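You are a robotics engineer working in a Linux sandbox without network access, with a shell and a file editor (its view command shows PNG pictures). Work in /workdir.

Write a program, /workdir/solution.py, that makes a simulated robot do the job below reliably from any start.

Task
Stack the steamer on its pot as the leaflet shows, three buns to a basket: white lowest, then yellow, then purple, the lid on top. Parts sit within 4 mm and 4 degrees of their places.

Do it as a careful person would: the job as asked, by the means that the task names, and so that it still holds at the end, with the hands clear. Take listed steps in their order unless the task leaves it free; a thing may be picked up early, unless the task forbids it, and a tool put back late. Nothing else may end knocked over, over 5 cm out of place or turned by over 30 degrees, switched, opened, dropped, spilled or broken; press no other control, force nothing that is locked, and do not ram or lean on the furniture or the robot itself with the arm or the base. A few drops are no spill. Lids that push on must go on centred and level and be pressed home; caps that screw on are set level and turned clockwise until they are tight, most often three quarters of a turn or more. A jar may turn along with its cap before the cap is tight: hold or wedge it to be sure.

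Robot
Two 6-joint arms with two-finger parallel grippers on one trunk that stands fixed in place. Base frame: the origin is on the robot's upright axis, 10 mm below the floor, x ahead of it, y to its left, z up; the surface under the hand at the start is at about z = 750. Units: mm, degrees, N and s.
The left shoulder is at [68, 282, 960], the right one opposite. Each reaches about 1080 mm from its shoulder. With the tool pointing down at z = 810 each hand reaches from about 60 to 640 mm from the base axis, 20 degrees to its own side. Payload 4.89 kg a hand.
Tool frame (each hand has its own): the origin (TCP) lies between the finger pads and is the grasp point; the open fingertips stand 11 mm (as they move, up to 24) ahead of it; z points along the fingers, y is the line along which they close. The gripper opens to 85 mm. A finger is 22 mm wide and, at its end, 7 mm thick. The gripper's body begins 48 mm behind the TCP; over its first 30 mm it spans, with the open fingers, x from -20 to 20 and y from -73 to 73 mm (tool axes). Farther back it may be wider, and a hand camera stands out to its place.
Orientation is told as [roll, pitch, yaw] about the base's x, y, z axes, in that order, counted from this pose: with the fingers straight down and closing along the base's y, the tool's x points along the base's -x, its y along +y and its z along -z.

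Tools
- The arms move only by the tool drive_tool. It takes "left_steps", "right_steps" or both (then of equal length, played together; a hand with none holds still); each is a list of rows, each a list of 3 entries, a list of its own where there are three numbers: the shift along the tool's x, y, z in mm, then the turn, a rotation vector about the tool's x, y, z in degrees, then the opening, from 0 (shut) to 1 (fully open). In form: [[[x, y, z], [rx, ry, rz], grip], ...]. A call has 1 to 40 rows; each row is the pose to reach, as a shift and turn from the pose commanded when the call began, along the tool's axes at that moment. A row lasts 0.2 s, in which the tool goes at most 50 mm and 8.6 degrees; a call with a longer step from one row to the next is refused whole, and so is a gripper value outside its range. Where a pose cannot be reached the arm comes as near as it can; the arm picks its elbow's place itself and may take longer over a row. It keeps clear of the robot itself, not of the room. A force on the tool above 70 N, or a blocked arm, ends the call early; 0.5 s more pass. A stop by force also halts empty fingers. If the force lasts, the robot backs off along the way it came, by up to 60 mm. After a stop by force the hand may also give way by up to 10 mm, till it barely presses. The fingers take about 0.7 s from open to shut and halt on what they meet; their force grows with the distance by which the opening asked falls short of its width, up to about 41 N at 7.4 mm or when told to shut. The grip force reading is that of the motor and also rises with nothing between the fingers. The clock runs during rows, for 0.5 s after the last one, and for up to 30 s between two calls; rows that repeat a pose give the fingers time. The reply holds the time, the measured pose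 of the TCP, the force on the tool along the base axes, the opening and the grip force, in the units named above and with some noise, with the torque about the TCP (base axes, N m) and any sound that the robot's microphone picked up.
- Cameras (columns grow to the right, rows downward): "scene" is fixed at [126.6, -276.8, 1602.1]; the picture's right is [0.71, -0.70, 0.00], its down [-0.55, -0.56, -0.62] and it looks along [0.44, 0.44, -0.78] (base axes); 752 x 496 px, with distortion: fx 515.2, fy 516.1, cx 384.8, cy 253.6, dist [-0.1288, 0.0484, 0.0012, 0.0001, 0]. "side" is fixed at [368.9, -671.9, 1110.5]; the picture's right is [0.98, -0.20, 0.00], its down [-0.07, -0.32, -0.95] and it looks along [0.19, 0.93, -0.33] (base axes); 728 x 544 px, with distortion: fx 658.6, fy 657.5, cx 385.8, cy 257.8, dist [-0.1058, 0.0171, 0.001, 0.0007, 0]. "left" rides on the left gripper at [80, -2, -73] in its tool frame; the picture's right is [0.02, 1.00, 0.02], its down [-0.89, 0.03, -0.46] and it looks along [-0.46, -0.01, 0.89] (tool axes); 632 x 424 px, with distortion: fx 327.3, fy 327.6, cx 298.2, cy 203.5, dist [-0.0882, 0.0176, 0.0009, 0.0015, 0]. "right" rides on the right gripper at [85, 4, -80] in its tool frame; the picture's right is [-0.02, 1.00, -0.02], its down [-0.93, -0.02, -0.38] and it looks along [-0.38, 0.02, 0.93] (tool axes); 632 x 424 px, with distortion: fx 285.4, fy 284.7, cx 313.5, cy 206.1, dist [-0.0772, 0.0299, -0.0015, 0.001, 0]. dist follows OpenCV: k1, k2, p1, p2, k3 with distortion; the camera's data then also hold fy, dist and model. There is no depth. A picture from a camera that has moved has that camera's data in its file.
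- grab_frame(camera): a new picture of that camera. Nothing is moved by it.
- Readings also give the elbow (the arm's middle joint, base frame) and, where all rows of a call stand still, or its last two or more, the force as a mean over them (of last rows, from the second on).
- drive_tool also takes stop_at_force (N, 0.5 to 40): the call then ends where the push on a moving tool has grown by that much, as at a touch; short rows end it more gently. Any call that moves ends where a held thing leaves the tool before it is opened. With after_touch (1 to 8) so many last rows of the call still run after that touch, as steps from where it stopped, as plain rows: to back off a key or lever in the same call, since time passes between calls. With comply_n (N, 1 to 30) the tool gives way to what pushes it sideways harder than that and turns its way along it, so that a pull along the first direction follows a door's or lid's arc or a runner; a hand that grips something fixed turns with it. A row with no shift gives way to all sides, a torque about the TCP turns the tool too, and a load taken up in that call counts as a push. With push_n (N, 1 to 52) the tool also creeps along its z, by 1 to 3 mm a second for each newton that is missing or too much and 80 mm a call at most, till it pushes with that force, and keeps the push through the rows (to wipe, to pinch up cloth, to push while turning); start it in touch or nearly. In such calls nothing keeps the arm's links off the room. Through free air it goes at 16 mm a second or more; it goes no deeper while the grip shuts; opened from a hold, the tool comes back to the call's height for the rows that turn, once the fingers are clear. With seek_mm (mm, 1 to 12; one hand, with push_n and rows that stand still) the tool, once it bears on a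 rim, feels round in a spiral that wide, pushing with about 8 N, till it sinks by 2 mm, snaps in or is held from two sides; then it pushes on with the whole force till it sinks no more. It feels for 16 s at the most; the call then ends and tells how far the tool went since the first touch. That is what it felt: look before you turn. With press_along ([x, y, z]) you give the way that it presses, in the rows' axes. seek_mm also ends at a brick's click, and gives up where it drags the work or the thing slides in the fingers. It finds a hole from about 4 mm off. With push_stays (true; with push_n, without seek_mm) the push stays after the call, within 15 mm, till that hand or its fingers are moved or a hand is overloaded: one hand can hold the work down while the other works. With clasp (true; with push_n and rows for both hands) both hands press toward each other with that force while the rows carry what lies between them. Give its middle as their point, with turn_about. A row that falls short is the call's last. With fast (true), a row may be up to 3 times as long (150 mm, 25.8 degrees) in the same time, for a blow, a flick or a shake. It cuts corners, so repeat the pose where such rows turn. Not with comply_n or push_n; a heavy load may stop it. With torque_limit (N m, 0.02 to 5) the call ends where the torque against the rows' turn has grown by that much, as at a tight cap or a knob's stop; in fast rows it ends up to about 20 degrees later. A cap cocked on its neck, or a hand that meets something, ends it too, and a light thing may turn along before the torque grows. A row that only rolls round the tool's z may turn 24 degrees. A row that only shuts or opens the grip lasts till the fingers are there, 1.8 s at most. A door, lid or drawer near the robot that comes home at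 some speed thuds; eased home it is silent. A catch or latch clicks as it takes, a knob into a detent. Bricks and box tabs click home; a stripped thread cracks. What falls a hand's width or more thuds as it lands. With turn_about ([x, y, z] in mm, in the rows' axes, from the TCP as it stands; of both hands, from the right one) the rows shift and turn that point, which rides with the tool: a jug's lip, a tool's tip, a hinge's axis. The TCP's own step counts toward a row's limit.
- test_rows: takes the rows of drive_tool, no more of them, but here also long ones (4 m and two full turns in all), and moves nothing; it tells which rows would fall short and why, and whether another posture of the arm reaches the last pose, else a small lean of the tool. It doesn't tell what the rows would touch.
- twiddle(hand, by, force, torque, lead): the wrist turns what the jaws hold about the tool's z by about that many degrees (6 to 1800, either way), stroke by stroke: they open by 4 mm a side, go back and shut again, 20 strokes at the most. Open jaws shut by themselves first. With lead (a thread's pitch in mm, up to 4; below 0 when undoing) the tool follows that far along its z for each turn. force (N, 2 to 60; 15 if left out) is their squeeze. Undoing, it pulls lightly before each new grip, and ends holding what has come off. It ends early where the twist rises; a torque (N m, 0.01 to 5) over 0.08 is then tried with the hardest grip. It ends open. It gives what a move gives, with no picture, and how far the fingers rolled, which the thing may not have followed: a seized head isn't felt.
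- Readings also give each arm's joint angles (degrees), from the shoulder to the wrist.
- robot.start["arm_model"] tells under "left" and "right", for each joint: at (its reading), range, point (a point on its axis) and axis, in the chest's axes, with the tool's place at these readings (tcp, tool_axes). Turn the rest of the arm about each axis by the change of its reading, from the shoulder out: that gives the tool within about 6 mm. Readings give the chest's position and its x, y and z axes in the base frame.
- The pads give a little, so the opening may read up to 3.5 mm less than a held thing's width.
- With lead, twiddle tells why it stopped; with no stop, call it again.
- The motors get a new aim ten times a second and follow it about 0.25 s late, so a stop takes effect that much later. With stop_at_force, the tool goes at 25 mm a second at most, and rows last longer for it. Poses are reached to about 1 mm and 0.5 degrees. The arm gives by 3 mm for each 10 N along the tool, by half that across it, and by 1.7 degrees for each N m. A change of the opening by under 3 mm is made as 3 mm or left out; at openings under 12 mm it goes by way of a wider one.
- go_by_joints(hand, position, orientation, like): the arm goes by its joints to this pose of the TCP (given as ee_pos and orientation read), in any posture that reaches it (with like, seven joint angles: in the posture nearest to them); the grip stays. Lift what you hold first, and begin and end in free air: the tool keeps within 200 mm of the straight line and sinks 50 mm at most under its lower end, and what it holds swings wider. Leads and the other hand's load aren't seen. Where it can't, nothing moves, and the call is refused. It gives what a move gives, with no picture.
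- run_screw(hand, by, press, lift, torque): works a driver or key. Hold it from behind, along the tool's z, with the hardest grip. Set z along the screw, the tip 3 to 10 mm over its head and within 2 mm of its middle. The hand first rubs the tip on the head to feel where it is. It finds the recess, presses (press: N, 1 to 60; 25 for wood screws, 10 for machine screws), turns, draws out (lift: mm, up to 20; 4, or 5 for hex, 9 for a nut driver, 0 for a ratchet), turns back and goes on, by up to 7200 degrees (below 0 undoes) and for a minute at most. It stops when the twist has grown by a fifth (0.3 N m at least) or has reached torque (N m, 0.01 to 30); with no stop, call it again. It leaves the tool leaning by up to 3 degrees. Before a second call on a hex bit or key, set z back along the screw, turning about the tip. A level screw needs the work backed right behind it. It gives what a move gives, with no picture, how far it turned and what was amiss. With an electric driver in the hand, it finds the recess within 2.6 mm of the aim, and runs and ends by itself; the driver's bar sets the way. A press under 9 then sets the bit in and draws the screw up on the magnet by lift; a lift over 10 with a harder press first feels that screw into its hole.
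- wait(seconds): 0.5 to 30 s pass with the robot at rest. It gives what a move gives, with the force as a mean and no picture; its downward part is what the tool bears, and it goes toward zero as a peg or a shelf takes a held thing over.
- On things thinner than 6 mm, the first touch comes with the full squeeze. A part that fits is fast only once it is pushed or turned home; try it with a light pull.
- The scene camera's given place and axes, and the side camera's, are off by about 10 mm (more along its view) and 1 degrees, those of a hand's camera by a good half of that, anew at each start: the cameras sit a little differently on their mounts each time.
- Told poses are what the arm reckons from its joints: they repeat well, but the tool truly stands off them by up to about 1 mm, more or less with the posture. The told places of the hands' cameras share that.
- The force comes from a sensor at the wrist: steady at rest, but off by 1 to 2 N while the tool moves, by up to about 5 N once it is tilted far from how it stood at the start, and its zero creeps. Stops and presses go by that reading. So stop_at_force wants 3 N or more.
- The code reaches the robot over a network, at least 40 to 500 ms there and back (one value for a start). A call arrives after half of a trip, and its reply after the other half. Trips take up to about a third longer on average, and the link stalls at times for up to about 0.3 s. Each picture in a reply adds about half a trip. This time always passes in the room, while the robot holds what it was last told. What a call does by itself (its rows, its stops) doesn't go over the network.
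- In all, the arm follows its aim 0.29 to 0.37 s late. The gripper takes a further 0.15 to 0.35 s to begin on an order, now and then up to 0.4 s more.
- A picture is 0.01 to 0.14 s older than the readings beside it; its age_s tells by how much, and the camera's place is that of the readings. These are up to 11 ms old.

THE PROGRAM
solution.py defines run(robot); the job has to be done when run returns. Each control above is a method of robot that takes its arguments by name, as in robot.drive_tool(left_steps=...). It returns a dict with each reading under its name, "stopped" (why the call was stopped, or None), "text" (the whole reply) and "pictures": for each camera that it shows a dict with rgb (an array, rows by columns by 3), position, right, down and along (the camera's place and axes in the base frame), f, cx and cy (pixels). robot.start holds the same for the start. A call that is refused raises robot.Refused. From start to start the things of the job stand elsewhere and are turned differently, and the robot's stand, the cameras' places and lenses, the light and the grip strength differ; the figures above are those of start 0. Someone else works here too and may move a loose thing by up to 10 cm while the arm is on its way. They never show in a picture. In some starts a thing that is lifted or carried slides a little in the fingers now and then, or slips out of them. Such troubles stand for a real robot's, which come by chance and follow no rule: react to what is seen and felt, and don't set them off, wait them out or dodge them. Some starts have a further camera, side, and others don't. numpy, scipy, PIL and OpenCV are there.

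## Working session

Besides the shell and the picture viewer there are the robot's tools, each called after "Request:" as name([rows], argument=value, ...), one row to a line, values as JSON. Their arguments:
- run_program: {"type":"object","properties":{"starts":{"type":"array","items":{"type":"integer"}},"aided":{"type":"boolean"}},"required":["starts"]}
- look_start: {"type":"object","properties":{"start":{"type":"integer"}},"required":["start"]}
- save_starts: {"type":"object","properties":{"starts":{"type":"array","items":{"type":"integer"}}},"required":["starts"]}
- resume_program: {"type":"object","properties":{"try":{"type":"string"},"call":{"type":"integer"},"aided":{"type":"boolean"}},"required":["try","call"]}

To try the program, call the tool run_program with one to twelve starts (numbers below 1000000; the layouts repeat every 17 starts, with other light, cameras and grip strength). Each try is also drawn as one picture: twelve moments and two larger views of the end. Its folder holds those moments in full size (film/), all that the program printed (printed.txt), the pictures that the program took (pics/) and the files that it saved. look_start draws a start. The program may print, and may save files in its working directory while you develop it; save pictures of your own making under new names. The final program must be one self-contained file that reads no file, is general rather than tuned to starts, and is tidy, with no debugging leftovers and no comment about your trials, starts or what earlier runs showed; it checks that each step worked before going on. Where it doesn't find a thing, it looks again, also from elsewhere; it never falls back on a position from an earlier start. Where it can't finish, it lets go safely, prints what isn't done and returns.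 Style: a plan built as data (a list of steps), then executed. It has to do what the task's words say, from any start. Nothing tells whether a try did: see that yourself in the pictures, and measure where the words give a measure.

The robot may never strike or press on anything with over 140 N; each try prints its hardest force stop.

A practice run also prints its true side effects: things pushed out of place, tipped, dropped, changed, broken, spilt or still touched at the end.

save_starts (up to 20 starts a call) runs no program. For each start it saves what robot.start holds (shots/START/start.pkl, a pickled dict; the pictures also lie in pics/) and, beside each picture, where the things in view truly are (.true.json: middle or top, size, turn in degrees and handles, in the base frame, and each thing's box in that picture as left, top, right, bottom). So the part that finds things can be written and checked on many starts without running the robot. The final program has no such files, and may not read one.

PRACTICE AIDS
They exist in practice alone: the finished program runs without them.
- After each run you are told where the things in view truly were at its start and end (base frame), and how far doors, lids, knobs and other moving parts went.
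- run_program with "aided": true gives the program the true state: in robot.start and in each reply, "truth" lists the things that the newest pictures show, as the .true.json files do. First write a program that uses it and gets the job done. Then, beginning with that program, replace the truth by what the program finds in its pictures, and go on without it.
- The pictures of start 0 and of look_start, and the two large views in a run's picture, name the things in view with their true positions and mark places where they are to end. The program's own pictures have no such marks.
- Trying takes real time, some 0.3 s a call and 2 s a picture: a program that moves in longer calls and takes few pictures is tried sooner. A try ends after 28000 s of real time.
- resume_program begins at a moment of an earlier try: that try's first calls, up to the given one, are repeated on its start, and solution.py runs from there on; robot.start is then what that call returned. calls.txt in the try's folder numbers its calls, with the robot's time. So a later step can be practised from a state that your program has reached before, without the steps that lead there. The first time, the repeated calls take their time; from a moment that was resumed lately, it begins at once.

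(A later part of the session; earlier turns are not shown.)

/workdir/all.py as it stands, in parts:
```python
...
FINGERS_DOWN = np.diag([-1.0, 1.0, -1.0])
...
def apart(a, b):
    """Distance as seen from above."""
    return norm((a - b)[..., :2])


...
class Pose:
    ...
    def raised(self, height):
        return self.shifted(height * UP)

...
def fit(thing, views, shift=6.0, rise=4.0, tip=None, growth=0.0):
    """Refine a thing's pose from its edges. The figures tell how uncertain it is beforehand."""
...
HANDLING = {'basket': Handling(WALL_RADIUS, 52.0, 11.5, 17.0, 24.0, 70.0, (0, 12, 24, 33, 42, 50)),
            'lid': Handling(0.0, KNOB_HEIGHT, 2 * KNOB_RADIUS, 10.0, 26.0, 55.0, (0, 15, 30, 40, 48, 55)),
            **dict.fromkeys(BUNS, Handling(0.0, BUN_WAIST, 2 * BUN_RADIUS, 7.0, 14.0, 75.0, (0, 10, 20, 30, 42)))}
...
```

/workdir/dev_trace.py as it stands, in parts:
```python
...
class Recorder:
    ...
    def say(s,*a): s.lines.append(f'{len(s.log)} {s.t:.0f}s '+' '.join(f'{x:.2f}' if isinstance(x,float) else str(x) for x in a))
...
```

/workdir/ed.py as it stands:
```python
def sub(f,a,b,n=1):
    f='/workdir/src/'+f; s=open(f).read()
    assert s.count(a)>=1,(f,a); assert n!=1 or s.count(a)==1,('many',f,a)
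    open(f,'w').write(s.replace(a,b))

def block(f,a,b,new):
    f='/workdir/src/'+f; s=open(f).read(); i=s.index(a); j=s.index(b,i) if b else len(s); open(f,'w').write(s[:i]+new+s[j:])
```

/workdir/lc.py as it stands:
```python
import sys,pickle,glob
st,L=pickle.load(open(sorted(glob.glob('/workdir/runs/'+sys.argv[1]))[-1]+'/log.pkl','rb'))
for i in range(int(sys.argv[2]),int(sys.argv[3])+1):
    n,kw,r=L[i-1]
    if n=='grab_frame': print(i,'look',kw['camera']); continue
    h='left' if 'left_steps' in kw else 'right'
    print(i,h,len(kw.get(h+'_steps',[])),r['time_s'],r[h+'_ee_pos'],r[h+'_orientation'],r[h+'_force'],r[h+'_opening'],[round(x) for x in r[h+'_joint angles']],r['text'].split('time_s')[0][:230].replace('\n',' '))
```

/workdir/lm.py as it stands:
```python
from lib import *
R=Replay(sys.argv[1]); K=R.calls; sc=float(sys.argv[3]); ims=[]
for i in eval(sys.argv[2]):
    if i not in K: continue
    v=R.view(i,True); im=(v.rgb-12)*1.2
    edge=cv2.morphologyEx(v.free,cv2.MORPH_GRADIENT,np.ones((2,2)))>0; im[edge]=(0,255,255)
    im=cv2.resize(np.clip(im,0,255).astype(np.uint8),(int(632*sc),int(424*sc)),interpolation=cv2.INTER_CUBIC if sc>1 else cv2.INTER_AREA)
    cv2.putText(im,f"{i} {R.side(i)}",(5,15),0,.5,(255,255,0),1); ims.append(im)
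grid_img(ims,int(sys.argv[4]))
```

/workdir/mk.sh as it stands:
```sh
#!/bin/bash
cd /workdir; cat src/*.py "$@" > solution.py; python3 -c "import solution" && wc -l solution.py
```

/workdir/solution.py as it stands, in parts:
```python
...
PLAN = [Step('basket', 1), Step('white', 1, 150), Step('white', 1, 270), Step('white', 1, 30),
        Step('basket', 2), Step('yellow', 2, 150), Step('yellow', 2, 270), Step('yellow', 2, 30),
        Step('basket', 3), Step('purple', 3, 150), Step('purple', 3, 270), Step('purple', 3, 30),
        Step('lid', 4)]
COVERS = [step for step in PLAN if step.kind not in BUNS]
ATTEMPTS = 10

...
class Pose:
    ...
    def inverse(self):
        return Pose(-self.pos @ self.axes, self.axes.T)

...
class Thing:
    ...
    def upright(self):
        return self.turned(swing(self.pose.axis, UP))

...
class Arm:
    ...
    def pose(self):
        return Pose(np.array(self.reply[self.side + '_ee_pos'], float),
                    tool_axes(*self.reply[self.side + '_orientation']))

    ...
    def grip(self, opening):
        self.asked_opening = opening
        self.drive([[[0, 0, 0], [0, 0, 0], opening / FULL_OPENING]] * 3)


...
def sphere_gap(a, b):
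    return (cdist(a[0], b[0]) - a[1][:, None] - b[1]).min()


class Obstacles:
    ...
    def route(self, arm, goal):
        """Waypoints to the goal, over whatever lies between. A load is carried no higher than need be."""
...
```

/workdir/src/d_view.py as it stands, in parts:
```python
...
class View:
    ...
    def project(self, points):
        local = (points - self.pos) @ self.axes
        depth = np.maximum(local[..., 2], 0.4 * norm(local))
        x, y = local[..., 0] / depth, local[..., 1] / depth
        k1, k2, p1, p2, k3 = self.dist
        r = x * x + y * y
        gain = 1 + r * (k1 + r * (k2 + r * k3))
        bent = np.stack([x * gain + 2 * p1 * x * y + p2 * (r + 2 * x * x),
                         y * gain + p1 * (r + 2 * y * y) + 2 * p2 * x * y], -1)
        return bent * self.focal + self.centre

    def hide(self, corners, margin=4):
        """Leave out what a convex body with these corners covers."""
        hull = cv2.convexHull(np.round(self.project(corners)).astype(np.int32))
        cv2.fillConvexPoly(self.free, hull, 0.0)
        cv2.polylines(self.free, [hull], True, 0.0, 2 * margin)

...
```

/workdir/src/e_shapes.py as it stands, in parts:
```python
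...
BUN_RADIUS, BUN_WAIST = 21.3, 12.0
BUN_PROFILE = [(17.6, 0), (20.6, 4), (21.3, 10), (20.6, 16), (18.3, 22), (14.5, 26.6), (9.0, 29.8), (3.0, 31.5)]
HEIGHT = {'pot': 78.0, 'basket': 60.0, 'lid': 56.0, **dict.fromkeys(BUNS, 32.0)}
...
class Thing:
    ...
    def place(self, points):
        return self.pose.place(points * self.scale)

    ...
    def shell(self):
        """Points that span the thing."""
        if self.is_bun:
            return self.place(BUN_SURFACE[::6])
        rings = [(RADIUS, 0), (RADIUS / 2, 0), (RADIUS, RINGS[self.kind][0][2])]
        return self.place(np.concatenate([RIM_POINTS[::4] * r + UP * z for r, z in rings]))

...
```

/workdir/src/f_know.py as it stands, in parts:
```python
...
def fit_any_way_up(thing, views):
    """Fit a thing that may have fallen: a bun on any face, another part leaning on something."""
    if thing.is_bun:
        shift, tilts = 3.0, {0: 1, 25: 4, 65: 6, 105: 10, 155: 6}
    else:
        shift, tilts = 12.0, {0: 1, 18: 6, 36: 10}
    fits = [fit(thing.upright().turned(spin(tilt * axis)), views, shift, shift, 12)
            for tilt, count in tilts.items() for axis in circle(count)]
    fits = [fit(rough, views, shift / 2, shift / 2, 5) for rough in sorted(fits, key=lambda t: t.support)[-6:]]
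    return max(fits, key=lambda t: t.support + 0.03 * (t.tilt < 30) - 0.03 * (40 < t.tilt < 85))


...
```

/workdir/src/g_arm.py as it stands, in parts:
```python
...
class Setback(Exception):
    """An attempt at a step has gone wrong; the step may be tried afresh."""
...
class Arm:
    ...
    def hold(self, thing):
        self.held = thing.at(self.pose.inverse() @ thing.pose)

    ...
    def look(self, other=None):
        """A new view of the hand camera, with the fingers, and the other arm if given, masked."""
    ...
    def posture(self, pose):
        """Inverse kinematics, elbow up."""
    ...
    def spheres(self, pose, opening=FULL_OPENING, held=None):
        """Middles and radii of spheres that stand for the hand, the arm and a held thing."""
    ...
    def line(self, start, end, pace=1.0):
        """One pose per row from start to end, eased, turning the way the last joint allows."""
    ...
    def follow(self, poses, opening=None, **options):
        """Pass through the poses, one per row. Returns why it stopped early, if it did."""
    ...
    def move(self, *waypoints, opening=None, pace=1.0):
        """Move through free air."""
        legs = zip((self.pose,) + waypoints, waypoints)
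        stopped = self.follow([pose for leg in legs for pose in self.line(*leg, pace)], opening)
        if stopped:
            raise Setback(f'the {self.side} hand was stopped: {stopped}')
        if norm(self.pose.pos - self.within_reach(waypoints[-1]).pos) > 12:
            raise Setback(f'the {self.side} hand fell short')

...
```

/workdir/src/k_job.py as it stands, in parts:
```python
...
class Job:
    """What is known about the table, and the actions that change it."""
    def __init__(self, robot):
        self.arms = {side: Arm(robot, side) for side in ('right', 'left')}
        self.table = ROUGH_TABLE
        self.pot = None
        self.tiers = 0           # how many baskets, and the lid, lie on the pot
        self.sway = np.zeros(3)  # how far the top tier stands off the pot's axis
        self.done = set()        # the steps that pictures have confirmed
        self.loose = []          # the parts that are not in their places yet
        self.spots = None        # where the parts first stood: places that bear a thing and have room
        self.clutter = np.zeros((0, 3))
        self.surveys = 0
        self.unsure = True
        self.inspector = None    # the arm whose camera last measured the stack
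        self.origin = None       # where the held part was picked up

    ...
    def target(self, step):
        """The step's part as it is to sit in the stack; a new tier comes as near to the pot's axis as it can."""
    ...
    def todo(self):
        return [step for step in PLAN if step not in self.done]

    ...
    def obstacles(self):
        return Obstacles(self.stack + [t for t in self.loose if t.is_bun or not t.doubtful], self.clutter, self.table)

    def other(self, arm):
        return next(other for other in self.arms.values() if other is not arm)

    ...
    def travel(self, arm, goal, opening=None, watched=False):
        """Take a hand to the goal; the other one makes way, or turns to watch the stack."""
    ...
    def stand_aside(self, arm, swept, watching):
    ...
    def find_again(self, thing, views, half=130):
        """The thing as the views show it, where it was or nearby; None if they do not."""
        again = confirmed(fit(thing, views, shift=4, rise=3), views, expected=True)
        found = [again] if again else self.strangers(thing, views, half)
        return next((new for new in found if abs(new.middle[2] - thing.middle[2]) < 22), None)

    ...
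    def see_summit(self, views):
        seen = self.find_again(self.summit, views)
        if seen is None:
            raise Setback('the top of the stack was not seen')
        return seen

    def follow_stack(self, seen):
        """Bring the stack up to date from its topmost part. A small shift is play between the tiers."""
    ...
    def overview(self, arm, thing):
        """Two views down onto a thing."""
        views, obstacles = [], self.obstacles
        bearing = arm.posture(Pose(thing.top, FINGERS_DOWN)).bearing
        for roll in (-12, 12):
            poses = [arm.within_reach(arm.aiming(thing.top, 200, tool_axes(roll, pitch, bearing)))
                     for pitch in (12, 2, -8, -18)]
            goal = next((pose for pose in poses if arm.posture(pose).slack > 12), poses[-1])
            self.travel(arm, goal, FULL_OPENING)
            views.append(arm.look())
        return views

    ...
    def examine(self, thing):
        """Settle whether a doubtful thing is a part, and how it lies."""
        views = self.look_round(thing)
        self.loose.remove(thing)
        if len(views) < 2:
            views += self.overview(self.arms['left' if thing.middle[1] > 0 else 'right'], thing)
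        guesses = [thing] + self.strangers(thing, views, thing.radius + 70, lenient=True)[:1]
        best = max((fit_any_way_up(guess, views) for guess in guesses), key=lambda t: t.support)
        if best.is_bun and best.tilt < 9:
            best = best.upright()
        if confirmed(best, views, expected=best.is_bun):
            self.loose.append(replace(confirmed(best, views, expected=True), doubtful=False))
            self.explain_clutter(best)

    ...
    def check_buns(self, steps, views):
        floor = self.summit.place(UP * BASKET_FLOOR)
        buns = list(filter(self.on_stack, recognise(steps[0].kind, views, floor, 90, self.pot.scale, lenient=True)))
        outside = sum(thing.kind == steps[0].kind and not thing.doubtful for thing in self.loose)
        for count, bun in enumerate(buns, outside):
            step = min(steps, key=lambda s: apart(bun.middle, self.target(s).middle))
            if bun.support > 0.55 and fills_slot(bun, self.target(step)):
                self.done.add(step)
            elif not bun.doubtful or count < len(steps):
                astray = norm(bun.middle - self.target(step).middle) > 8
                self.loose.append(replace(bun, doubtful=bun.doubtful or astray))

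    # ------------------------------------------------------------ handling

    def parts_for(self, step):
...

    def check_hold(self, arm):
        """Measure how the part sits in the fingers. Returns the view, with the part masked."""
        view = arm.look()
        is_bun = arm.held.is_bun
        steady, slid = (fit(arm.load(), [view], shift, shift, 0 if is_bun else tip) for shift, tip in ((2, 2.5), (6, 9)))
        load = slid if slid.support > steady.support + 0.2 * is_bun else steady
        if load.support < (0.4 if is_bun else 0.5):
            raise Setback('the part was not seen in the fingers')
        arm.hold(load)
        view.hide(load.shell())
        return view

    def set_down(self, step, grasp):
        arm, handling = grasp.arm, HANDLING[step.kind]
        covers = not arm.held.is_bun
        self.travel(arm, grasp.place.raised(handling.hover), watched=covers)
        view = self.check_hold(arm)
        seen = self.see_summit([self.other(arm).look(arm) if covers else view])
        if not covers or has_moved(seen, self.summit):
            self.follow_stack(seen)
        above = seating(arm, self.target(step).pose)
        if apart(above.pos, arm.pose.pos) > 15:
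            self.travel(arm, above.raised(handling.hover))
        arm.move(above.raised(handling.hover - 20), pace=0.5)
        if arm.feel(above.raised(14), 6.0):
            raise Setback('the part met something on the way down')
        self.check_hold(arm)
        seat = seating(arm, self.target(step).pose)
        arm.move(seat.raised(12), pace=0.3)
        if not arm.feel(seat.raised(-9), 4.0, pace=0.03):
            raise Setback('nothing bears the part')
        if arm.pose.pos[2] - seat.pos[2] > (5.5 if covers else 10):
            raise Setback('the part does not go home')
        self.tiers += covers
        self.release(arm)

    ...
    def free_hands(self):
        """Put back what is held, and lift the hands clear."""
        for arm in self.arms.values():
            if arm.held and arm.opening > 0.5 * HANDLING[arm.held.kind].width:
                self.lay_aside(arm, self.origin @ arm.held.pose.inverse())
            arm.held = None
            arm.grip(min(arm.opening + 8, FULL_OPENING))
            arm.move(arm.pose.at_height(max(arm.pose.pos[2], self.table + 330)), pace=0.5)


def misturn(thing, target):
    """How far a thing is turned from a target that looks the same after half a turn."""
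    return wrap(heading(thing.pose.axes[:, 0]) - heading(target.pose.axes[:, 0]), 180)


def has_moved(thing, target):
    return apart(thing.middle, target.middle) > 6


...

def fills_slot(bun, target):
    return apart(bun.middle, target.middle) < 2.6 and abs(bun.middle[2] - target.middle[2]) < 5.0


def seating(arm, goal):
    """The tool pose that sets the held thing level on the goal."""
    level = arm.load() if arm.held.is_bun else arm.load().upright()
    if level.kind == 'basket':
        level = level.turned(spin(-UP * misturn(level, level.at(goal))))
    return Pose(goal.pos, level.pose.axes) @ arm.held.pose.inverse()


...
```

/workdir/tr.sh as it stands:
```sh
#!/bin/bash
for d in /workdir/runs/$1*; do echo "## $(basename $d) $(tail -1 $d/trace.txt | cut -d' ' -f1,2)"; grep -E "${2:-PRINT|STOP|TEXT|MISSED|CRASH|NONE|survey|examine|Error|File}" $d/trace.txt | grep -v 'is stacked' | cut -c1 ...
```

View /workdir/v/m.png

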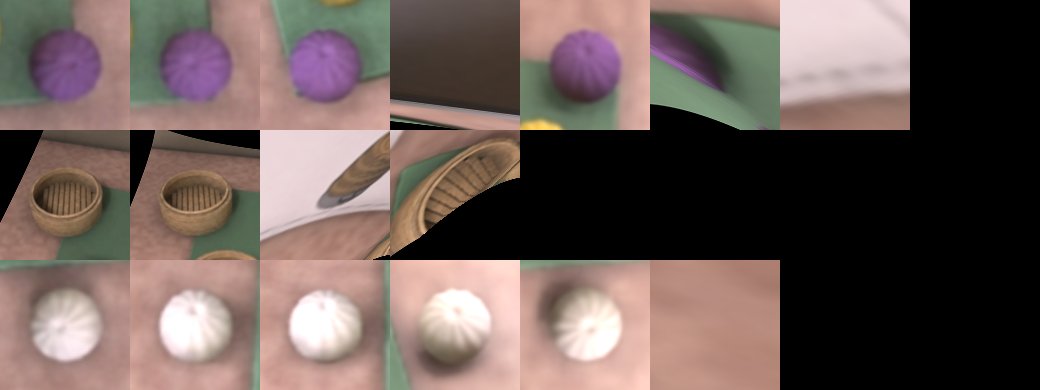

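```bash
cd /workdir && python3 - <<'E'
from ed import *
f='k_job.py'
sub('d_view.py',"        r = x * x + y * y\n","        r = np.minimum(x * x + y * y, 2.4)  # the lens model holds only within the picture\n")
sub('e_shapes.py',"[(17.6, 0), (20.6, 4), (21.3, 10), (20.6, 16), (18.3, 22), (14.5, 26.6), (9.0, 29.8), (3.0, 31.5)]","[(18.3, 0), (20.6, 4), (21.3, 10), (20.6, 16), (18.3, 22), (14.5, 26.7), (9.0, 30.1), (3.0, 31.8)]")
sub('g_arm.py','''        stopped = self.follow([pose for leg in legs for pose in self.line(*leg, pace)], opening)
''','''        poses = [pose for leg in legs for pose in self.line(*leg, pace)]
        stopped = self.follow(poses + poses[-1:], opening)
''')
sub(f,'fit(thing, views, shift=4, rise=3), views, expected=True)','fit(thing, views, shift=4, rise=0.7 if thing.is_bun else 3), views, expected=True)')
block(f,'    def check_hold(','        above = seating(','''    def check_hold(self, arm):
        """Measure how the part sits in the fingers. Returns the view, with the part masked."""
        view, load = arm.look(), arm.load()
        if not has_part(arm):
            raise Setback('the part has left the fingers')
        if load.is_bun:
            steady, slid = fit(load, [view], 0.8, 0.8), fit(load, [view], 6, 6)
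            seen = slid if slid.support > max(steady.support + 0.2, 0.55) else steady
        else:
            seen = max(fit(load, [view], 2.5, 2.5, 2.5), fit(load, [view], 6, 6, 9), key=lambda t: t.support)
        if seen.support > 0.5:
            arm.hold(seen)
        elif not load.is_bun:
            raise Setback('the part was not seen in the fingers')
        view.hide(arm.load().shell())
        return view

    def set_down(self, step, grasp):
        arm, handling = grasp.arm, HANDLING[step.kind]
        covers, watcher = not arm.held.is_bun, self.other(arm)
        self.travel(arm, grasp.place.raised(handling.hover), watched=covers)
        view = self.check_hold(arm)
        seen = None if covers else self.find_again(self.summit, [view])
        if seen:
            self.follow_stack(seen)
        else:
            if not covers:
                self.stand_aside(watcher, arm.spheres(arm.pose), watching=True)
            seen = self.see_summit([watcher.look(arm)])
            if has_moved(seen, self.summit):
                self.follow_stack(seen)
''')
sub(f,"            if arm.held and arm.opening > 0.5 * HANDLING[arm.held.kind].width:\n","            if has_part(arm):\n")
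sub(f,'''def misturn(thing, target):''','''def has_part(arm):
    return arm.held is not None and arm.opening > 0.5 * HANDLING[arm.held.kind].width


def misturn(thing, target):''')
sub(f,"        views, obstacles = [], self.obstacles\n        bearing = arm.posture(Pose(thing.top, FINGERS_DOWN)).bearing\n","        views, bearing = [], arm.posture(Pose(thing.top, FINGERS_DOWN)).bearing\n")
sub(f,'''            if bun.support > 0.55 and fills_slot(bun, self.target(step)):''','''            if bun.support > 0.55 and fills_slot(bun, self.target(step), 3.2 if step in self.judged else 2.6):''')
sub(f,'''                self.loose.append(replace(bun, doubtful=bun.doubtful or astray))
''','''                self.loose.append(replace(bun, doubtful=bun.doubtful or astray))
            if not bun.doubtful:
                self.judged.add(step)
''')
sub(f,'''def fills_slot(bun, target):
    return apart(bun.middle, target.middle) < 2.6 and''','''def fills_slot(bun, target, tolerance):
    return apart(bun.middle, target.middle) < tolerance and''')
sub(f,'''        self.loose = []          #''','''        self.judged = set()      # the slots that have been measured before
        self.loose = []          #''')
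E
./tr.sh 014_start118 'PRINT|MISSED|exam|STOP|TEXT' 120 60 | tail -8; for d in runs/014*; do grep choose $d/trace.txt | sed 's/.*\] \(left\|right\) \([0-9]*\) \[ *[-0-9.]* *\([-0-9]*\).*/\1\2@\3/; s/left/L/; s/right/R/' | tr '\n' ' '; echo; done; grep -h ' hold ' runs/014*/trace.txt | python3 -c "
import sys,re
for l in sys.stdin:
    a,b=[[float(x) for x in m.split()] for m in re.findall(r'\[([^]]*)\]',l)[:2]]
    if max(map(abs,a))>3.2 or max(map(abs,b))>3: print(l.strip()[:120])"
```

```text
286 538s PRINT yellow bun in basket 2: the top of the stack was not seen
324 604s MISSED yellow [2.  3.4 0.5] 0.93  | err [-0.1 -0.2  2. ] tilt 0.0/0
333 623s PRINT yellow bun in basket 2: the top of the stack was not seen
371 687s MISSED yellow [ 3.   3.9 -0.1] 0.94  | err [-0.6 -0.6  1.2] tilt 0.0/0
380 707s PRINT yellow bun in basket 2: the top of the stack was not seen
418 773s MISSED yellow [ 3.1  3.4 -0.4] 0.96  | err [-0.3 -0.3  1.1] tilt 0.0/0
427 794s PRINT yellow bun in basket 2: the top of the stack was not seen
465 860s MISSED yellow [3.6 2.8 0. ] 0.95  | err [ 0.  -0.4  1.5] tilt 0.0/0
L1@0 R20@-20 L93@10 L22@-20 L22@-24 R22@-20 L46@10 L21@-20 L61@-42 R20@-20 L46@10 L21@-20 L28@-40 
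L25@0 R32@20 L17@20 L33@20 L12@-0 R34@-20 L18@20 L33@20 L32@20 L59@0 R36@30 L22@20 L32@20 L39@-15 L24@-0 
L2@-0 R20@-20 L23@20 R48@10 L27@-11 L72@-20 L24@-0 R20@-20 L27@20 L42@20 R20@-20 L23@-20 L30@-3 R20@-20 L22@20 L23@-20 L11@-16 
L14@-0 R23@-20 L25@20 L39@20 L26@-0 R23@-20 L23@20 L36@20 L29@-5 R22@-20 L22@20 L35@20 L72@-31 
L3@0 R31@-10 R16@20 R31@10 L56@20 L17@-0 R30@-10 L39@30 R31@10 R31@10 L28@-33 R30@-10 L26@20 L48@30 L0@-0 
L0@-0 R23@-10 R15@20 R18@20 L0@-0 R23@-10 R41@30 R42@30 R45@30 R43@30 R47@30 R46@30 R48@30 R15@20 R18@20 L12@0 R23@-10 R15@20 R18@20 L22@-30 
228 456s hold [-2.6  0.6 -4. ] [ 2.4 -0.9 -2.2] 0.87 | err [-0.  -0.2  0.5] tilt 3.2/3 yaw -0.2
```

```bash
cd /workdir && python3 lc.py 014_start105 326 327 | cut -c1-120; python3 lc.py 014_start111 254 255 | cut -c1-120; python3 lc.py 009_start4 291 293 | cut -c1-120; python3 - <<'E'
from ed import *
f='k_job.py'
sub(f,'''        if best.is_bun and best.tilt < 9:
            best = best.upright()
''','')
sub('f_know.py','''    return max(fits, key=lambda t: t.support + 0.03 * (t.tilt < 30) - 0.03 * (40 < t.tilt < 85))''','''    fits.append(fit(fits[-1].upright(), views, shift, shift))
    return max(fits, key=lambda t: t.support + np.interp(t.tilt, [0, 5, 30, 45, 85, 95], [8, 3, 3, -3, -3, 0]) / 100)''')
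E
cat > dev_drop.py <<'E'

def dev_before(rec):
    """practice only: let chosen parts fall in mid-air, as a slip would"""
    pick=Job.pick_up; n=[0]; rng=np.random.default_rng(int(rec.start['left_ee_pos'][0]*10))
    def f(j,thing,grasp):
        pick(j,thing,grasp); step=j.todo[0]; a=grasp.arm
        if thing.is_upset or step in seen or PLAN.index(step) not in WHICH: return
        seen.add(step); goal=grasp.place.raised(HANDLING[thing.kind].hover); W=j.obstacles.route(a,goal)
        path=[p for leg in zip([a.pose]+W,W) for p in a.line(*leg,.7)]
        swept=[np.concatenate(part) for part in zip(*(a.spheres(p,held=a.held) for p in path))]; o=j.other(a)
        if sphere_gap(o.spheres(o.pose),swept)<40: j.stand_aside(o,swept,False)
        k=int(rng.uniform(0,.9)*len(path)); back=a.pose.inverse(); rows=[]
        if k>3: a.follow(path[:k-3]); path=path[k-3:]; back=a.pose.inverse()
        a.follow(path[:5],opening=85); a.grip(0)
        rec.say('PRINT DROP',thing.kind,round(a.pose.pos[2]-j.table),round(apart(a.pose.pos,j.pot.middle)))
        raise Setback('dropped')
    seen=set(); Job.pick_up=f
WHICH=(0,1,2,4,5,6,9,12)
E
./mk.sh dev_trace.py dev_drop.py; sed -i 's/^ATTEMPTS = 10/ATTEMPTS = 6/' solution.py
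```

```text
326 right 14 691.4 [680.0, -70.1, 1051.0] [0.2, -32.7, 92.3] [1.4, -0.2, -0.2] 85.1 [8, 24, 0, 81, 108, 57, -84] 
327 left 25 693.9 [599.4, 504.0, 913.5] [0.2, -15.3, 30.6] [-1.1, 0.5, 0.0] 0.0 [-22, 10, 0, 121, 146, 92, 8] 
254 left 6 533.8 [685.3, -264.1, 851.8] [0.3, 20.0, 90.5] [1.2, -0.4, -2.4] 40.3 [35, 63, 0, 41, 116, 74, 127] 
255 left 30 536.4 [707.3, -134.8, 851.5] [-0.2, 20.0, 49.2] [1.8, -0.9, -0.7] 22.8 [26, 59, 0, 44, 98, 71, 74] 
291 left 3 587.6 [516.0, -113.8, 781.2] [-0.2, 19.7, -45.0] [-1.4, 1.5, 4.1] 41.7 [39, 51, 0, 67, 98, 92, -6] 
292 left 6 589.6 [515.8, -113.6, 853.8] [-0.3, 20.1, -45.1] [0.4, 0.3, -1.8] 41.7 [39, 47, 0, 63, 90, 92, -6] 
293 left 29 591.7 [514.9, -113.9, 1028.3] [-0.3, 19.6, -45.1] [0.1, -0.2, -1.0] 14.8 [39, 42, 0, 46, 68, 92, -6] 
1604 solution.py
```

Request:
run_program(starts=[103,107,108,114], aided=true)

```text
start 103: the program ran to its end; ended at 1545 s after 848 calls; force stops 0; side effects: none; picture: runs/015_start103/film.png
truly, at the start (base frame, mm): steamer pot middle [668.0, 146.0, 775.0], turned -96.0 degrees; bamboo steamer basket middle [823.0, 314.0, 774.0], turned 15.0 degrees; frozen white bun middle [566.0, -158.0, 761.0], turned -10.0 degrees; frozen white bun middle [663.0, -49.0, 761.0], turned -51.0 degrees; frozen white bun middle [799.0, -90.0, 761.0], turned 135.0 degrees; bamboo steamer basket middle [682.0, 525.0, 774.0], turned -13.0 degrees; frozen yellow bun middle [648.0, -198.0, 761.0], turned 129.0 degrees; frozen yellow bun middle [683.0, 2.0, 761.0], turned 30.0 degrees; frozen yellow bun middle [798.0, 5.0, 761.0], turned 145.0 degrees; bamboo steamer basket middle [865.0, 503.0, 774.0], turned 125.0 degrees; frozen purple bun middle [550.0,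 -41.0, 761.0], turned 108.0 degrees; frozen purple bun middle [606.0, 44.0, 761.0], turned -144.0 degrees; frozen purple bun middle [780.0, -173.0, 761.0], turned 156.0 degrees; bamboo steamer lid middle [641.0, 353.0, 772.0], turned -156.0 degrees; green basket board middle [759.0, 416.0, 741.0], turned -102.0 degrees; green bun board middle [672.0, -90.0, 741.0], turned -95.0 degrees
truly, at the end (base frame, mm): steamer pot middle [668.0, 146.0, 775.0], turned -96.0 degrees; bamboo steamer basket middle [668.0, 145.0, 834.0], turned 85.0 degrees; frozen white bun middle [682.0, 113.0, 834.0], turned 171.0 degrees; frozen white bun middle [634.0, 149.0, 834.0], turned -165.0 degrees; frozen white bun middle [689.0, 173.0, 834.0], turned 54.0 degrees; bamboo steamer basket middle [668.0, 145.0, 935.0], turned -95.0 degrees; frozen yellow bun middle [687.0, 172.0, 885.0], turned -71.0 degrees; frozen yellow bun middle [632.0, 147.0, 885.0], turned -18.0 degrees; frozen yellow bun middle [681.0, 112.0, 885.0], turned 66.0 degrees; bamboo steamer basket middle [667.0, 144.0, 885.0], turned 85.0 degrees; frozen purple bun middle [688.0, 173.0, 935.0], turned -5.0 degrees; frozen purple bun middle [682.0, 113.0, 935.0], turned -149.0 degrees; frozen purple bun middle [633.0, 149.0, 935.0], turned 56.0 degrees; bamboo steamer lid middle [668.0, 146.0, 983.0], turned -159.0 degrees; green bun board middle [670.0, -88.0, 741.0], turned -96.0 degrees; tea towel middle [704.0, -337.0, 762.0], its own corners [[686.0, -259.0, 738.0], [635.0, -328.0, 749.0], [750.0, -400.0, 760.0], [698.0, -391.0, 806.0]], 15% lying open

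start 107: the program ran to its end; ended at 2208 s after 1121 calls; force stops 0; side effects: none; picture: runs/015_start107/film.png
truly, at the start (base frame, mm): steamer pot middle [622.0, 191.0, 776.0], turned -88.0 degrees; bamboo steamer basket middle [606.0, 372.0, 774.0], turned 13.0 degrees; frozen white bun middle [428.0, -12.0, 751.0], turned -85.0 degrees; frozen white bun middle [602.0, -71.0, 760.0], turned 37.0 degrees; frozen white bun middle [586.0, -155.0, 760.0], turned 158.0 degrees; bamboo steamer basket middle [498.0, 530.0, 774.0], turned 80.0 degrees; frozen yellow bun middle [766.0, 69.0, 760.0], turned -141.0 degrees; frozen yellow bun middle [655.0, -158.0, 760.0], turned 160.0 degrees; frozen yellow bun middle [724.0, -141.0, 760.0], turned 139.0 degrees; bamboo steamer basket middle [789.0, 411.0, 774.0], turned -8.0 degrees; frozen purple bun middle [735.0, -83.0, 760.0], turned -84.0 degrees; frozen purple bun middle [664.0, -40.0, 760.0], turned 159.0 degrees; frozen purple bun middle [703.0, 56.0, 760.0], turned 114.0 degrees; bamboo steamer lid middle [739.0, 609.0, 772.0], turned -134.0 degrees; green basket board middle [677.0, 485.0, 738.0], turned -78.0 degrees; green bun board middle [668.0, -55.0, 738.0], turned -90.0 degrees
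truly, at the end (base frame, mm): steamer pot middle [720.0, 203.0, 776.0], turned -88.0 degrees; bamboo steamer basket middle [718.0, 202.0, 954.0], turned 92.0 degrees; frozen white bun middle [738.0, 237.0, 842.0], turned 128.0 degrees; frozen white bun middle [681.0, 202.0, 842.0], turned 124.0 degrees; frozen white bun middle [740.0, 170.0, 842.0], turned 111.0 degrees; bamboo steamer basket middle [719.0, 203.0, 898.0], turned 93.0 degrees; frozen yellow bun middle [736.0, 235.0, 898.0], turned -159.0 degrees; frozen yellow bun middle [681.0, 202.0, 898.0], turned -153.0 degrees; frozen yellow bun middle [739.0, 170.0, 898.0], turned 51.0 degrees; bamboo steamer basket middle [719.0, 203.0, 842.0], turned -87.0 degrees; frozen purple bun middle [741.0, -73.0, 760.0], turned -75.0 degrees; frozen purple bun middle [737.0, 237.0, 954.0], turned 26.0 degrees; frozen purple bun middle [664.0, 179.0, 954.0], turned 136.0 degrees; bamboo steamer lid middle [739.0, 609.0, 772.0], turned -134.0 degrees; green bun board middle [668.0, -55.0, 738.0], turned -90.0 degrees; bun steamer leaflet middle [938.0, 75.0, 866.0], turned -91.0 degrees

start 108: the program ran to its end; ended at 338 s after 219 calls; force stops 0; side effects: none; picture: runs/015_start108/film.png
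truly, at the start (base frame, mm): steamer pot middle [654.0, 19.0, 785.0], turned -114.0 degrees; bamboo steamer basket middle [870.0, 394.0, 785.0], turned 101.0 degrees; frozen white bun middle [565.0, -102.0, 771.0], turned 19.0 degrees; frozen white bun middle [772.0, -144.0, 771.0], turned -52.0 degrees; frozen white bun middle [634.0, -143.0, 771.0], turned -144.0 degrees; bamboo steamer basket middle [690.0, 415.0, 785.0], turned 38.0 degrees; frozen yellow bun middle [645.0, -216.0, 771.0], turned -49.0 degrees; frozen yellow bun middle [751.0, -220.0, 771.0], turned 31.0 degrees; frozen yellow bun middle [544.0, -245.0, 771.0], turned 34.0 degrees; bamboo steamer basket middle [872.0, 213.0, 785.0], turned -21.0 degrees; frozen purple bun middle [529.0, -307.0, 771.0], turned 119.0 degrees; frozen purple bun middle [730.0, -299.0, 771.0], turned -133.0 degrees; frozen purple bun middle [632.0, -301.0, 771.0], turned -31.0 degrees; bamboo steamer lid middle [676.0, 234.0, 783.0], turned 125.0 degrees; green bun board middle [652.0, -203.0, 750.0], turned -96.0 degrees; tea towel middle [669.0, -462.0, 771.0], its own corners [[656.0, -382.0, 747.0], [600.0, -448.0, 758.0], [711.0, -527.0, 769.0], [659.0, -515.0, 815.0]], 15% lying open
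truly, at the end (base frame, mm): steamer pot middle [653.0, 19.0, 785.0], turned -114.0 degrees; bamboo steamer basket middle [870.0, 394.0, 785.0], turned 101.0 degrees; frozen white bun middle [565.0, -102.0, 771.0], turned 19.0 degrees; frozen white bun middle [772.0, -144.0, 771.0], turned -52.0 degrees; frozen white bun middle [634.0, -143.0, 771.0], turned -144.0 degrees; bamboo steamer basket middle [654.0, 21.0, 871.0], turned 75.0 degrees; frozen yellow bun middle [645.0, -216.0, 771.0], turned -49.0 degrees; frozen yellow bun middle [751.0, -220.0, 771.0], turned 31.0 degrees; frozen yellow bun middle [544.0, -245.0, 771.0], turned 34.0 degrees; bamboo steamer basket middle [783.0, 70.0, 814.0], turned -79.0 degrees; frozen purple bun middle [529.0, -307.0, 771.0], turned 119.0 degrees; frozen purple bun middle [730.0, -299.0, 771.0], turned -133.0 degrees; frozen purple bun middle [632.0, -301.0, 771.0], turned -31.0 degrees; bamboo steamer lid middle [676.0, 234.0, 783.0], turned 125.0 degrees; green basket board middle [779.0, 310.0, 750.0], turned -91.0 degrees; green bun board middle [652.0, -203.0, 750.0], turned -96.0 degrees

start 114: the program ran to its end; ended at 1805 s after 977 calls; force stops 0; side effects: none; picture: runs/015_start114/film.png
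truly, at the start (base frame, mm): steamer pot middle [607.0, 204.0, 767.0], turned -82.0 degrees; bamboo steamer basket middle [692.0, 606.0, 766.0], turned 116.0 degrees; frozen white bun middle [538.0, 95.0, 751.0], turned 178.0 degrees; frozen white bun middle [589.0, 27.0, 753.0], turned 54.0 degrees; frozen white bun middle [694.0, -49.0, 753.0], turned -12.0 degrees; bamboo steamer basket middle [551.0, 381.0, 766.0], turned -100.0 degrees; frozen yellow bun middle [670.0, -97.0, 753.0], turned -60.0 degrees; frozen yellow bun middle [513.0, -149.0, 753.0], turned -94.0 degrees; frozen yellow bun middle [736.0, -145.0, 753.0], turned 1.0 degrees; bamboo steamer basket middle [749.0, 414.0, 766.0], turned -10.0 degrees; frozen purple bun middle [486.0, -26.0, 753.0], turned -121.0 degrees; frozen purple bun middle [586.0, -44.0, 753.0], turned -9.0 degrees; frozen purple bun middle [726.0, 46.0, 753.0], turned 85.0 degrees; bamboo steamer lid middle [516.0, 589.0, 764.0], turned -78.0 degrees; tea towel middle [672.0, -286.0, 755.0], its own corners [[645.0, -210.0, 732.0], [603.0, -285.0, 742.0], [726.0, -343.0, 753.0], [673.0, -340.0, 800.0]], 15% lying open; green bun board middle [610.0, -46.0, 735.0], turned -92.0 degrees
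truly, at the end (base frame, mm): steamer pot middle [607.0, 204.0, 767.0], turned -82.0 degrees; bamboo steamer basket middle [608.0, 204.0, 873.0], turned 98.0 degrees; frozen white bun middle [573.0, 199.0, 824.0], turned 32.0 degrees; frozen white bun middle [620.0, 236.0, 824.0], turned 91.0 degrees; frozen white bun middle [628.0, 178.0, 824.0], turned -124.0 degrees; bamboo steamer basket middle [607.0, 204.0, 922.0], turned -83.0 degrees; frozen yellow bun middle [628.0, 178.0, 873.0], turned 60.0 degrees; frozen yellow bun middle [620.0, 235.0, 873.0], turned -40.0 degrees; frozen yellow bun middle [575.0, 199.0, 873.0], turned 36.0 degrees; bamboo steamer basket middle [607.0, 204.0, 824.0], turned -82.0 degrees; frozen purple bun middle [620.0, 234.0, 922.0], turned -90.0 degrees; frozen purple bun middle [573.0, 199.0, 922.0], turned 22.0 degrees; frozen purple bun middle [628.0, 177.0, 922.0], turned 33.0 degrees; bamboo steamer lid middle [607.0, 204.0, 969.0], turned -116.0 degrees; green bun board middle [610.0, -46.0, 735.0], turned -92.0 degrees; tea towel middle [672.0, -286.0, 755.0], its own corners [[645.0, -210.0, 732.0], [603.0, -285.0, 742.0], [726.0, -343.0, 753.0], [673.0, -340.0, 800.0]], 15% lying open
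```

```bash
cd /workdir && ./tr.sh 015 'PRINT|STOP|TEXT|MISSED|CRASH|examine|Error|File' 125 70 | grep -v -E ': dropped|heard: thud|held thing left' | sed 's/ [0-9]*s / /; s/PRINT //'
```

```text
## 015_start103 848 1545s
65 DROP basket 161 127
129 DROP white 186 103
193 DROP white 185 163
235 examine white [559.  82. 760.] 0.90 -> 0.87 | err [ 0.2 -0.4  0.7] tilt 149.0/151
254 examine white [665. -47. 767.] 0.87 -> 0.94 | err [-0.3  0.5  0.8] tilt 98.2/97
273 examine white [661. -53. 759.] 0.94 -> 0.96 | err [0.1 0.1 0.6] tilt 0.0/0
300 examine white [ 755. -204.  766.] 0.82 -> 0.96 | err [0.2 0.3 0.5] tilt 154.8/157
319 examine white [661. -53. 766.] 0.96 -> 0.91 | err [0.9 0.5 0.7] tilt 103.1/103
339 examine white [661. -52. 764.] 0.91 -> 0.94 | err [0.6 0.7 0.8] tilt 0.0/0
372 DROP basket 173 171
437 DROP yellow 236 85
501 examine yellow [708. -15. 758.] 0.99 -> 0.99 | err [0.6 0.6 0.5] tilt 0.0/0
510 DROP yellow 235 30
543 MISSED yellow [  8.6 -15.6  -1.6] 0.78  | err [ 0.3 -0.  -1.3] tilt 0.0/0
552 examine yellow [640. 132. 880.] 0.78 -> 0.91 | err [ 0.2 -0.2  1.4] tilt 0.0/0
580 examine yellow [882. 356. 759.] 0.96 -> 0.99 | err [-0.3 -0.6 -0.2] tilt 0.0/0
607 examine basket [687. 434. 792.] 0.42 -> 0.85 | err [-0.3 -0.4  0.3] tilt 11.8/12 yaw -0.4
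638 DROP purple 111 199
680 examine purple [526. -34. 753.] 0.99 -> 0.97 | err [1.7 0.1 1.1] tilt 0.0/14
702 MISSED purple [ 2.7  0.9 -0. ] 0.98  | err [ 0.2 -0.7  1.5] tilt 0.0/0
727 examine purple [817.  96. 750.] 0.99 -> 0.98 | err [0.3 1.1 0.5] tilt 0.0/0
756 examine purple [521.  62. 750.] 0.98 -> 0.98 | err [-0.   0.3  0.7] tilt 0.0/0
790 DROP lid 323 171
## 015_start107 1121 2208s
53 basket on tier 1: the pot was not seen
95 DROP basket 209 46
159 DROP white 112 198
223 DROP white 210 36
265 examine white [595. -45. 755.] 0.91 -> 0.94 | err [-0.1 -0.4  0.1] tilt 0.0/0
294 examine white [619.  63. 765.] 0.83 -> 0.96 | err [-0.3 -0.7 -0.1] tilt 145.6/151
315 examine white [601. -72. 766.] 0.96 -> 0.94 | err [-0.1 -0.9 -0.2] tilt 0.0/0
343 DROP basket 207 263
407 DROP yellow 135 174
469 examine yellow [769.  24. 755.] 0.99 -> 0.99 | err [-0.6 -0.2 -0.2] tilt 0.0/0
479 DROP yellow 235 150
522 examine yellow [782.  97. 751.] 0.97 -> 0.88 | err [-0.8 -1.   0.9] tilt 0.0/14
571 examine yellow [683.  -0. 766.] 0.62 -> 0.90 | err [ 0.1 -0.  -0.5] tilt 96.8/97
590 examine yellow [766.  70. 765.] 0.90 -> 0.93 | err [ 0.1 -0.2 -0.5] tilt 95.5/97
610 examine yellow [601. -69. 762.] 0.93 -> 0.99 | err [-0.6 -0.6 -0.1] tilt 0.0/0
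630 basket on tier 3: the part was not seen
672 examine basket [619. 352. 784.] 0.33 -> 0.90 | err [-0.6  1.2  0.8] tilt 23.7/24 yaw -0.1
703 DROP purple 311 12
745 examine purple [667. 187. 961.] 0.60 REJECT
775 purple bun in basket 3: the part met something on the way down
823 examine purple [666. 187. 962.] 0.61 REJECT
832 examine purple [737. -75. 755.] 0.97 -> 0.99 | err [-0.5 -0.  -0.3] tilt 0.0/0
843 purple bun in basket 3: the part met something on the way down
891 examine purple [666. 186. 964.] 0.65 REJECT
899 examine purple [736. -73. 759.] 0.99 -> 0.99 | err [-0.3 -0.6 -0.6] tilt 0.0/0
910 purple bun in basket 3: the part met something on the way down
959 examine purple [666. 185. 962.] 0.56 REJECT
967 examine purple [740. -72. 758.] 0.99 -> 0.99 | err [-0.5 -0.3 -0.2] tilt 0.0/0
978 purple bun in basket 3: the part met something on the way down
1026 examine purple [666. 185. 964.] 0.68 REJECT
1034 examine purple [740. -74. 758.] 0.99 -> 0.99 | err [ 0.1  0.1 -0. ] tilt 0.0/0
1045 purple bun in basket 3: the part met something on the way down
1093 examine purple [667. 181. 962.] 0.60 REJECT
1101 examine purple [741. -72. 757.] 0.99 -> 0.99 | err [-0.2  0.4 -0.5] tilt 0.0/0
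1112 purple bun in basket 3: the part met something on the way down
1121 Not done: purple bun in basket 3, purple bun in basket 3, lid on tier 4
## 015_start108 219 338s
67 DROP basket 171 96
123 basket on tier 1: the top of the stack was not seen
128 STOP stopped in row 10 (left hand): the arm was blocked; the commanded pose is now the measured one
128 TEXT the left forearm leant on something, up to 27 N
128 basket on tier 1: the left hand was stopped: stopped in row 10 (left hand): the arm was blocked; the commanded
129 TEXT the left forearm leant on something, up to 12 N
130 TEXT the left forearm leant on something, up to 13 N
131 TEXT the left forearm leant on something, up to 13 N
132 TEXT the left forearm leant on something, up to 15 N
133 TEXT the left forearm leant on something, up to 12 N
135 TEXT the left forearm leant on something, up to 19 N
137 TEXT the left forearm leant on something, up to 16 N
139 TEXT the left forearm leant on something, up to 13 N
141 TEXT the left forearm leant on something, up to 12 N
143 TEXT the left forearm leant on something, up to 11 N
145 TEXT the left forearm leant on something, up to 18 N
157 basket on tier 1: the stack was not seen
186 basket on tier 1: the stack was not seen
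215 basket on tier 1: the stack was not seen
219 Not done: basket on tier 1, white bun in basket 1, white bun in basket 1, white bun in basket 1, basket on tie
## 015_start114 977 1805s
67 DROP basket 191 51
114 basket on tier 1: the part was not seen in the fingers
164 basket on tier 1: the part met something on the way down
234 DROP white 185 25
298 DROP white 186 130
340 examine white [517. -13. 759.] 0.93 -> 0.93 | err [-0.8  0.7 -0.2] tilt 160.2/160
359 examine white [588.  28. 758.] 0.93 -> 0.92 | err [0.1 1.2 0.1] tilt 116.1/115
380 examine white [586.  30. 756.] 0.92 -> 0.94 | err [0.  0.6 0.8] tilt 0.0/0
408 examine white [712. -29. 760.] 0.89 -> 0.99 | err [-0.9  0.2  0.7] tilt 146.4/151
427 examine white [592.  29. 759.] 0.99 -> 0.88 | err [-1.1  0.1 -0.3] tilt 96.9/97
446 examine white [593.  29. 755.] 0.88 -> 0.93 | err [-0.5  0.1  0.6] tilt 0.0/0
479 DROP basket 175 248
544 DROP yellow 210 139
607 DROP yellow 216 174
649 examine yellow [671.  17. 750.] 0.99 -> 0.99 | err [-0.   0.8  0.8] tilt 0.0/0
678 examine yellow [451.  31. 742.] 0.99 -> 0.94 | err [ 0.1  0.7 -0.1] tilt 0.0/0
712 examine basket [562. 351. 776.] 0.48 -> 0.88 | err [0.8 0.5 0.8] tilt 23.4/23 yaw 1.1
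744 DROP purple 285 118
786 examine purple [458. -28. 742.] 0.99 -> 0.95 | err [-0.6  0.7 -0.3] tilt 0.0/0
815 examine purple [592. -54. 750.] 0.98 -> 0.99 | err [0.1 0.8 0.3] tilt 0.0/0
844 examine purple [734. 238. 751.] 0.91 -> 0.94 | err [0.  0.6 0.2] tilt 157.4/160
866 examine purple [591.  27. 757.] 0.94 -> 0.98 | err [-0.2  1.7 -0.9] tilt 96.6/97
885 examine purple [592.  25. 754.] 0.98 -> 0.99 | err [-0.7  0.7  0.1] tilt 0.0/0
919 DROP lid 321 185
```

```bash
cd /workdir && awk '$1>=95 && $1<=129' runs/015_start108/trace.txt | grep -v -E 'again (white|purple|yellow)' | cut -c1-140; python3 lc.py 015_start108 119 133 | cut -c1-135; python3 lm.py 015_start108 '[100,102,122,123,134,156]' .55 3
```

```text
97 160s  again basket NONE
97 160s  again pot [ 0.2 -0.5  0. ] 0.67 | err [ 0.5  0.3 -0.5] tilt 0.0/0 yaw -0.2
97 160s survey 746.32 1001 [654.5  19.3 745.4] bblpppwwwyyy 360
100 172s aside right [ 560. -280. 1067.] 104 0
102 174s  again pot [-0.   0.5  0.2] 0.72 | err [ 0.5  0.9 -0.3] tilt 0.0/0 yaw 0.6
102 174s ==  basket on tier 1 0.00
102 174s choose [691. 415. 797.] left 12 [ 0.  0. -7.] [-0. -0. 22.]
104 178s  again lid [ 0.1  0.1 -0.8] 0.97 | err [ 0.2  0.8 -0.9] tilt 0.2/0
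104 178s  again basket [-0.1  0.2 -0.4] 0.94 | err [ 0.4  0.7 -0.5] tilt 0.1/0 yaw -0.0
104 178s approach [690.4 415.7 796.5] | err [ 0.4  0.7 -0.5] tilt 0.1/0 yaw -0.0
106 182s feel False [ 0.3 -0.1 -0.3] [-0.2  0.6 -0.2]
107 184s grip 0.00 10.10 34.70 [-0.4 -0.6 -0.6]
109 189s aside right [ 560. -210. 1066.] 94 16
111 195s hold [-0.8  0.6 -1.3] [-0.7 -0.  -0. ] 0.96 | err [0.5 1.  0.1] tilt 1.2/1 yaw 0.7
112 195s  again pot [ 1.3  0.9 -0.3] 0.85 | err [ 1.8  1.8 -0.6] tilt 0.0/0 yaw 0.6
114 199s feel False [ 0.5 -0.9  1.2] [ 1.6 -2.   0.4]
115 199s hold [3.3 2.3 4.4] [-6.1 -2.7  0. ] 0.54 | err [ -1.1   1.6 -26.3] tilt 7.2/26 yaw -3.8
117 205s feel True [0.2 0.3 5.9] [ 0.7  0.5 -2.3]
118 207s grip 35.70 35.50 0.00 [-0.9  0.5 -1.4]
123 214s  again basket NONE
123 214s PRINT basket on tier 1: the top of the stack was not seen
124 216s grip 85.00 85.00 0.10 [-0.4 -0.1  0.4]
126 219s grip 85.00 85.00 0.00 [0.  0.  0.2]
128 223s STOP stopped in row 10 (left hand): the arm was blocked; the commanded pose is now the measured one
128 223s TEXT the left forearm leant on something, up to 27 N
128 223s PRINT basket on tier 1: the left hand was stopped: stopped in row 10 (left hand): the arm was blocked; the commanded pose is now th
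129 225s TEXT the left forearm leant on something, up to 12 N
129 225s grip 85.00 85.00 0.00 [ 0.2 -0.2  0.2]
119 left 6 209.0 [684.4, -46.8, 953.0] [-7.3, 4.0, 21.0] [-0.3, -0.3, 0.0] 35.5 [24, 40, 0, 65, 107, 82, 46] 
120 left 11 211.9 [684.4, 28.0, 981.5] [-11.9, 11.6, -22.7] [-0.1, -0.2, -1.4] 85.0 [18, 41, 0, 55, 84, 79, -5] 
121 look left
122 left 8 214.4 [665.8, -14.0, 980.0] [11.8, 12.1, -23.5] [0.0, -1.3, -0.8] 85.0 [29, 46, 0, 47, 80, 101, 5] 
123 look left
124 right 3 216.0 [560.2, -210.2, 1066.1] [0.0, -33.0, 67.4] [-0.6, -1.2, -1.0] 85.0 [-6, -4, 0, 114, 120, 59, -70] 
125 right 3 217.4 [560.3, -210.1, 1076.3] [0.0, -33.0, 67.4] [-0.6, -1.0, -1.0] 85.0 [-6, -4, 0, 113, 119, 59, -70] 
126 left 3 218.7 [665.8, -14.0, 980.0] [11.8, 12.1, -23.5] [0.0, -1.3, -0.6] 85.0 [29, 46, 0, 47, 80, 101, 5] 
127 left 7 220.8 [665.9, -14.3, 1076.5] [11.8, 12.1, -23.5] [0.0, -1.4, -0.9] 85.0 [29, 48, 0, 30, 65, 101, 5] 
128 left 11 223.3 [564.0, 267.8, 1075.6] [0.2, 0.3, -1.0] [0.5, -0.5, -0.5] 85.0 [2, 3, 0, 96, 99, 90, 1] 
129 right 3 224.6 [560.9, -210.6, 1075.9] [0.0, -33.0, 67.4] [-0.4, -1.2, -0.8] 85.0 [-6, -4, 0, 113, 119, 59, -70] 
130 right 3 226.0 [560.4, -210.5, 1076.7] [0.0, -33.0, 67.4] [-0.3, -0.6, -1.2] 85.0 [-6, -4, 0, 113, 119, 59, -70] 
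131 left 3 227.3 [563.5, 268.2, 1075.4] [0.3, 0.4, -1.0] [0.4, -0.5, -0.1] 85.0 [2, 3, 0, 97, 99, 90, 1] 
132 left 3 228.6 [564.0, 268.3, 1076.7] [0.3, 0.3, -1.0] [0.0, -1.0, -0.5] 85.0 [2, 3, 0, 96, 99, 90, 1] 
133 right 15 232.4 [642.0, 24.1, 1091.8] [0.1, 19.8, 0.1] [-0.9, 0.8, 1.1] 85.0 [24, 48, 0, 27, 56, 82, 23] 
```

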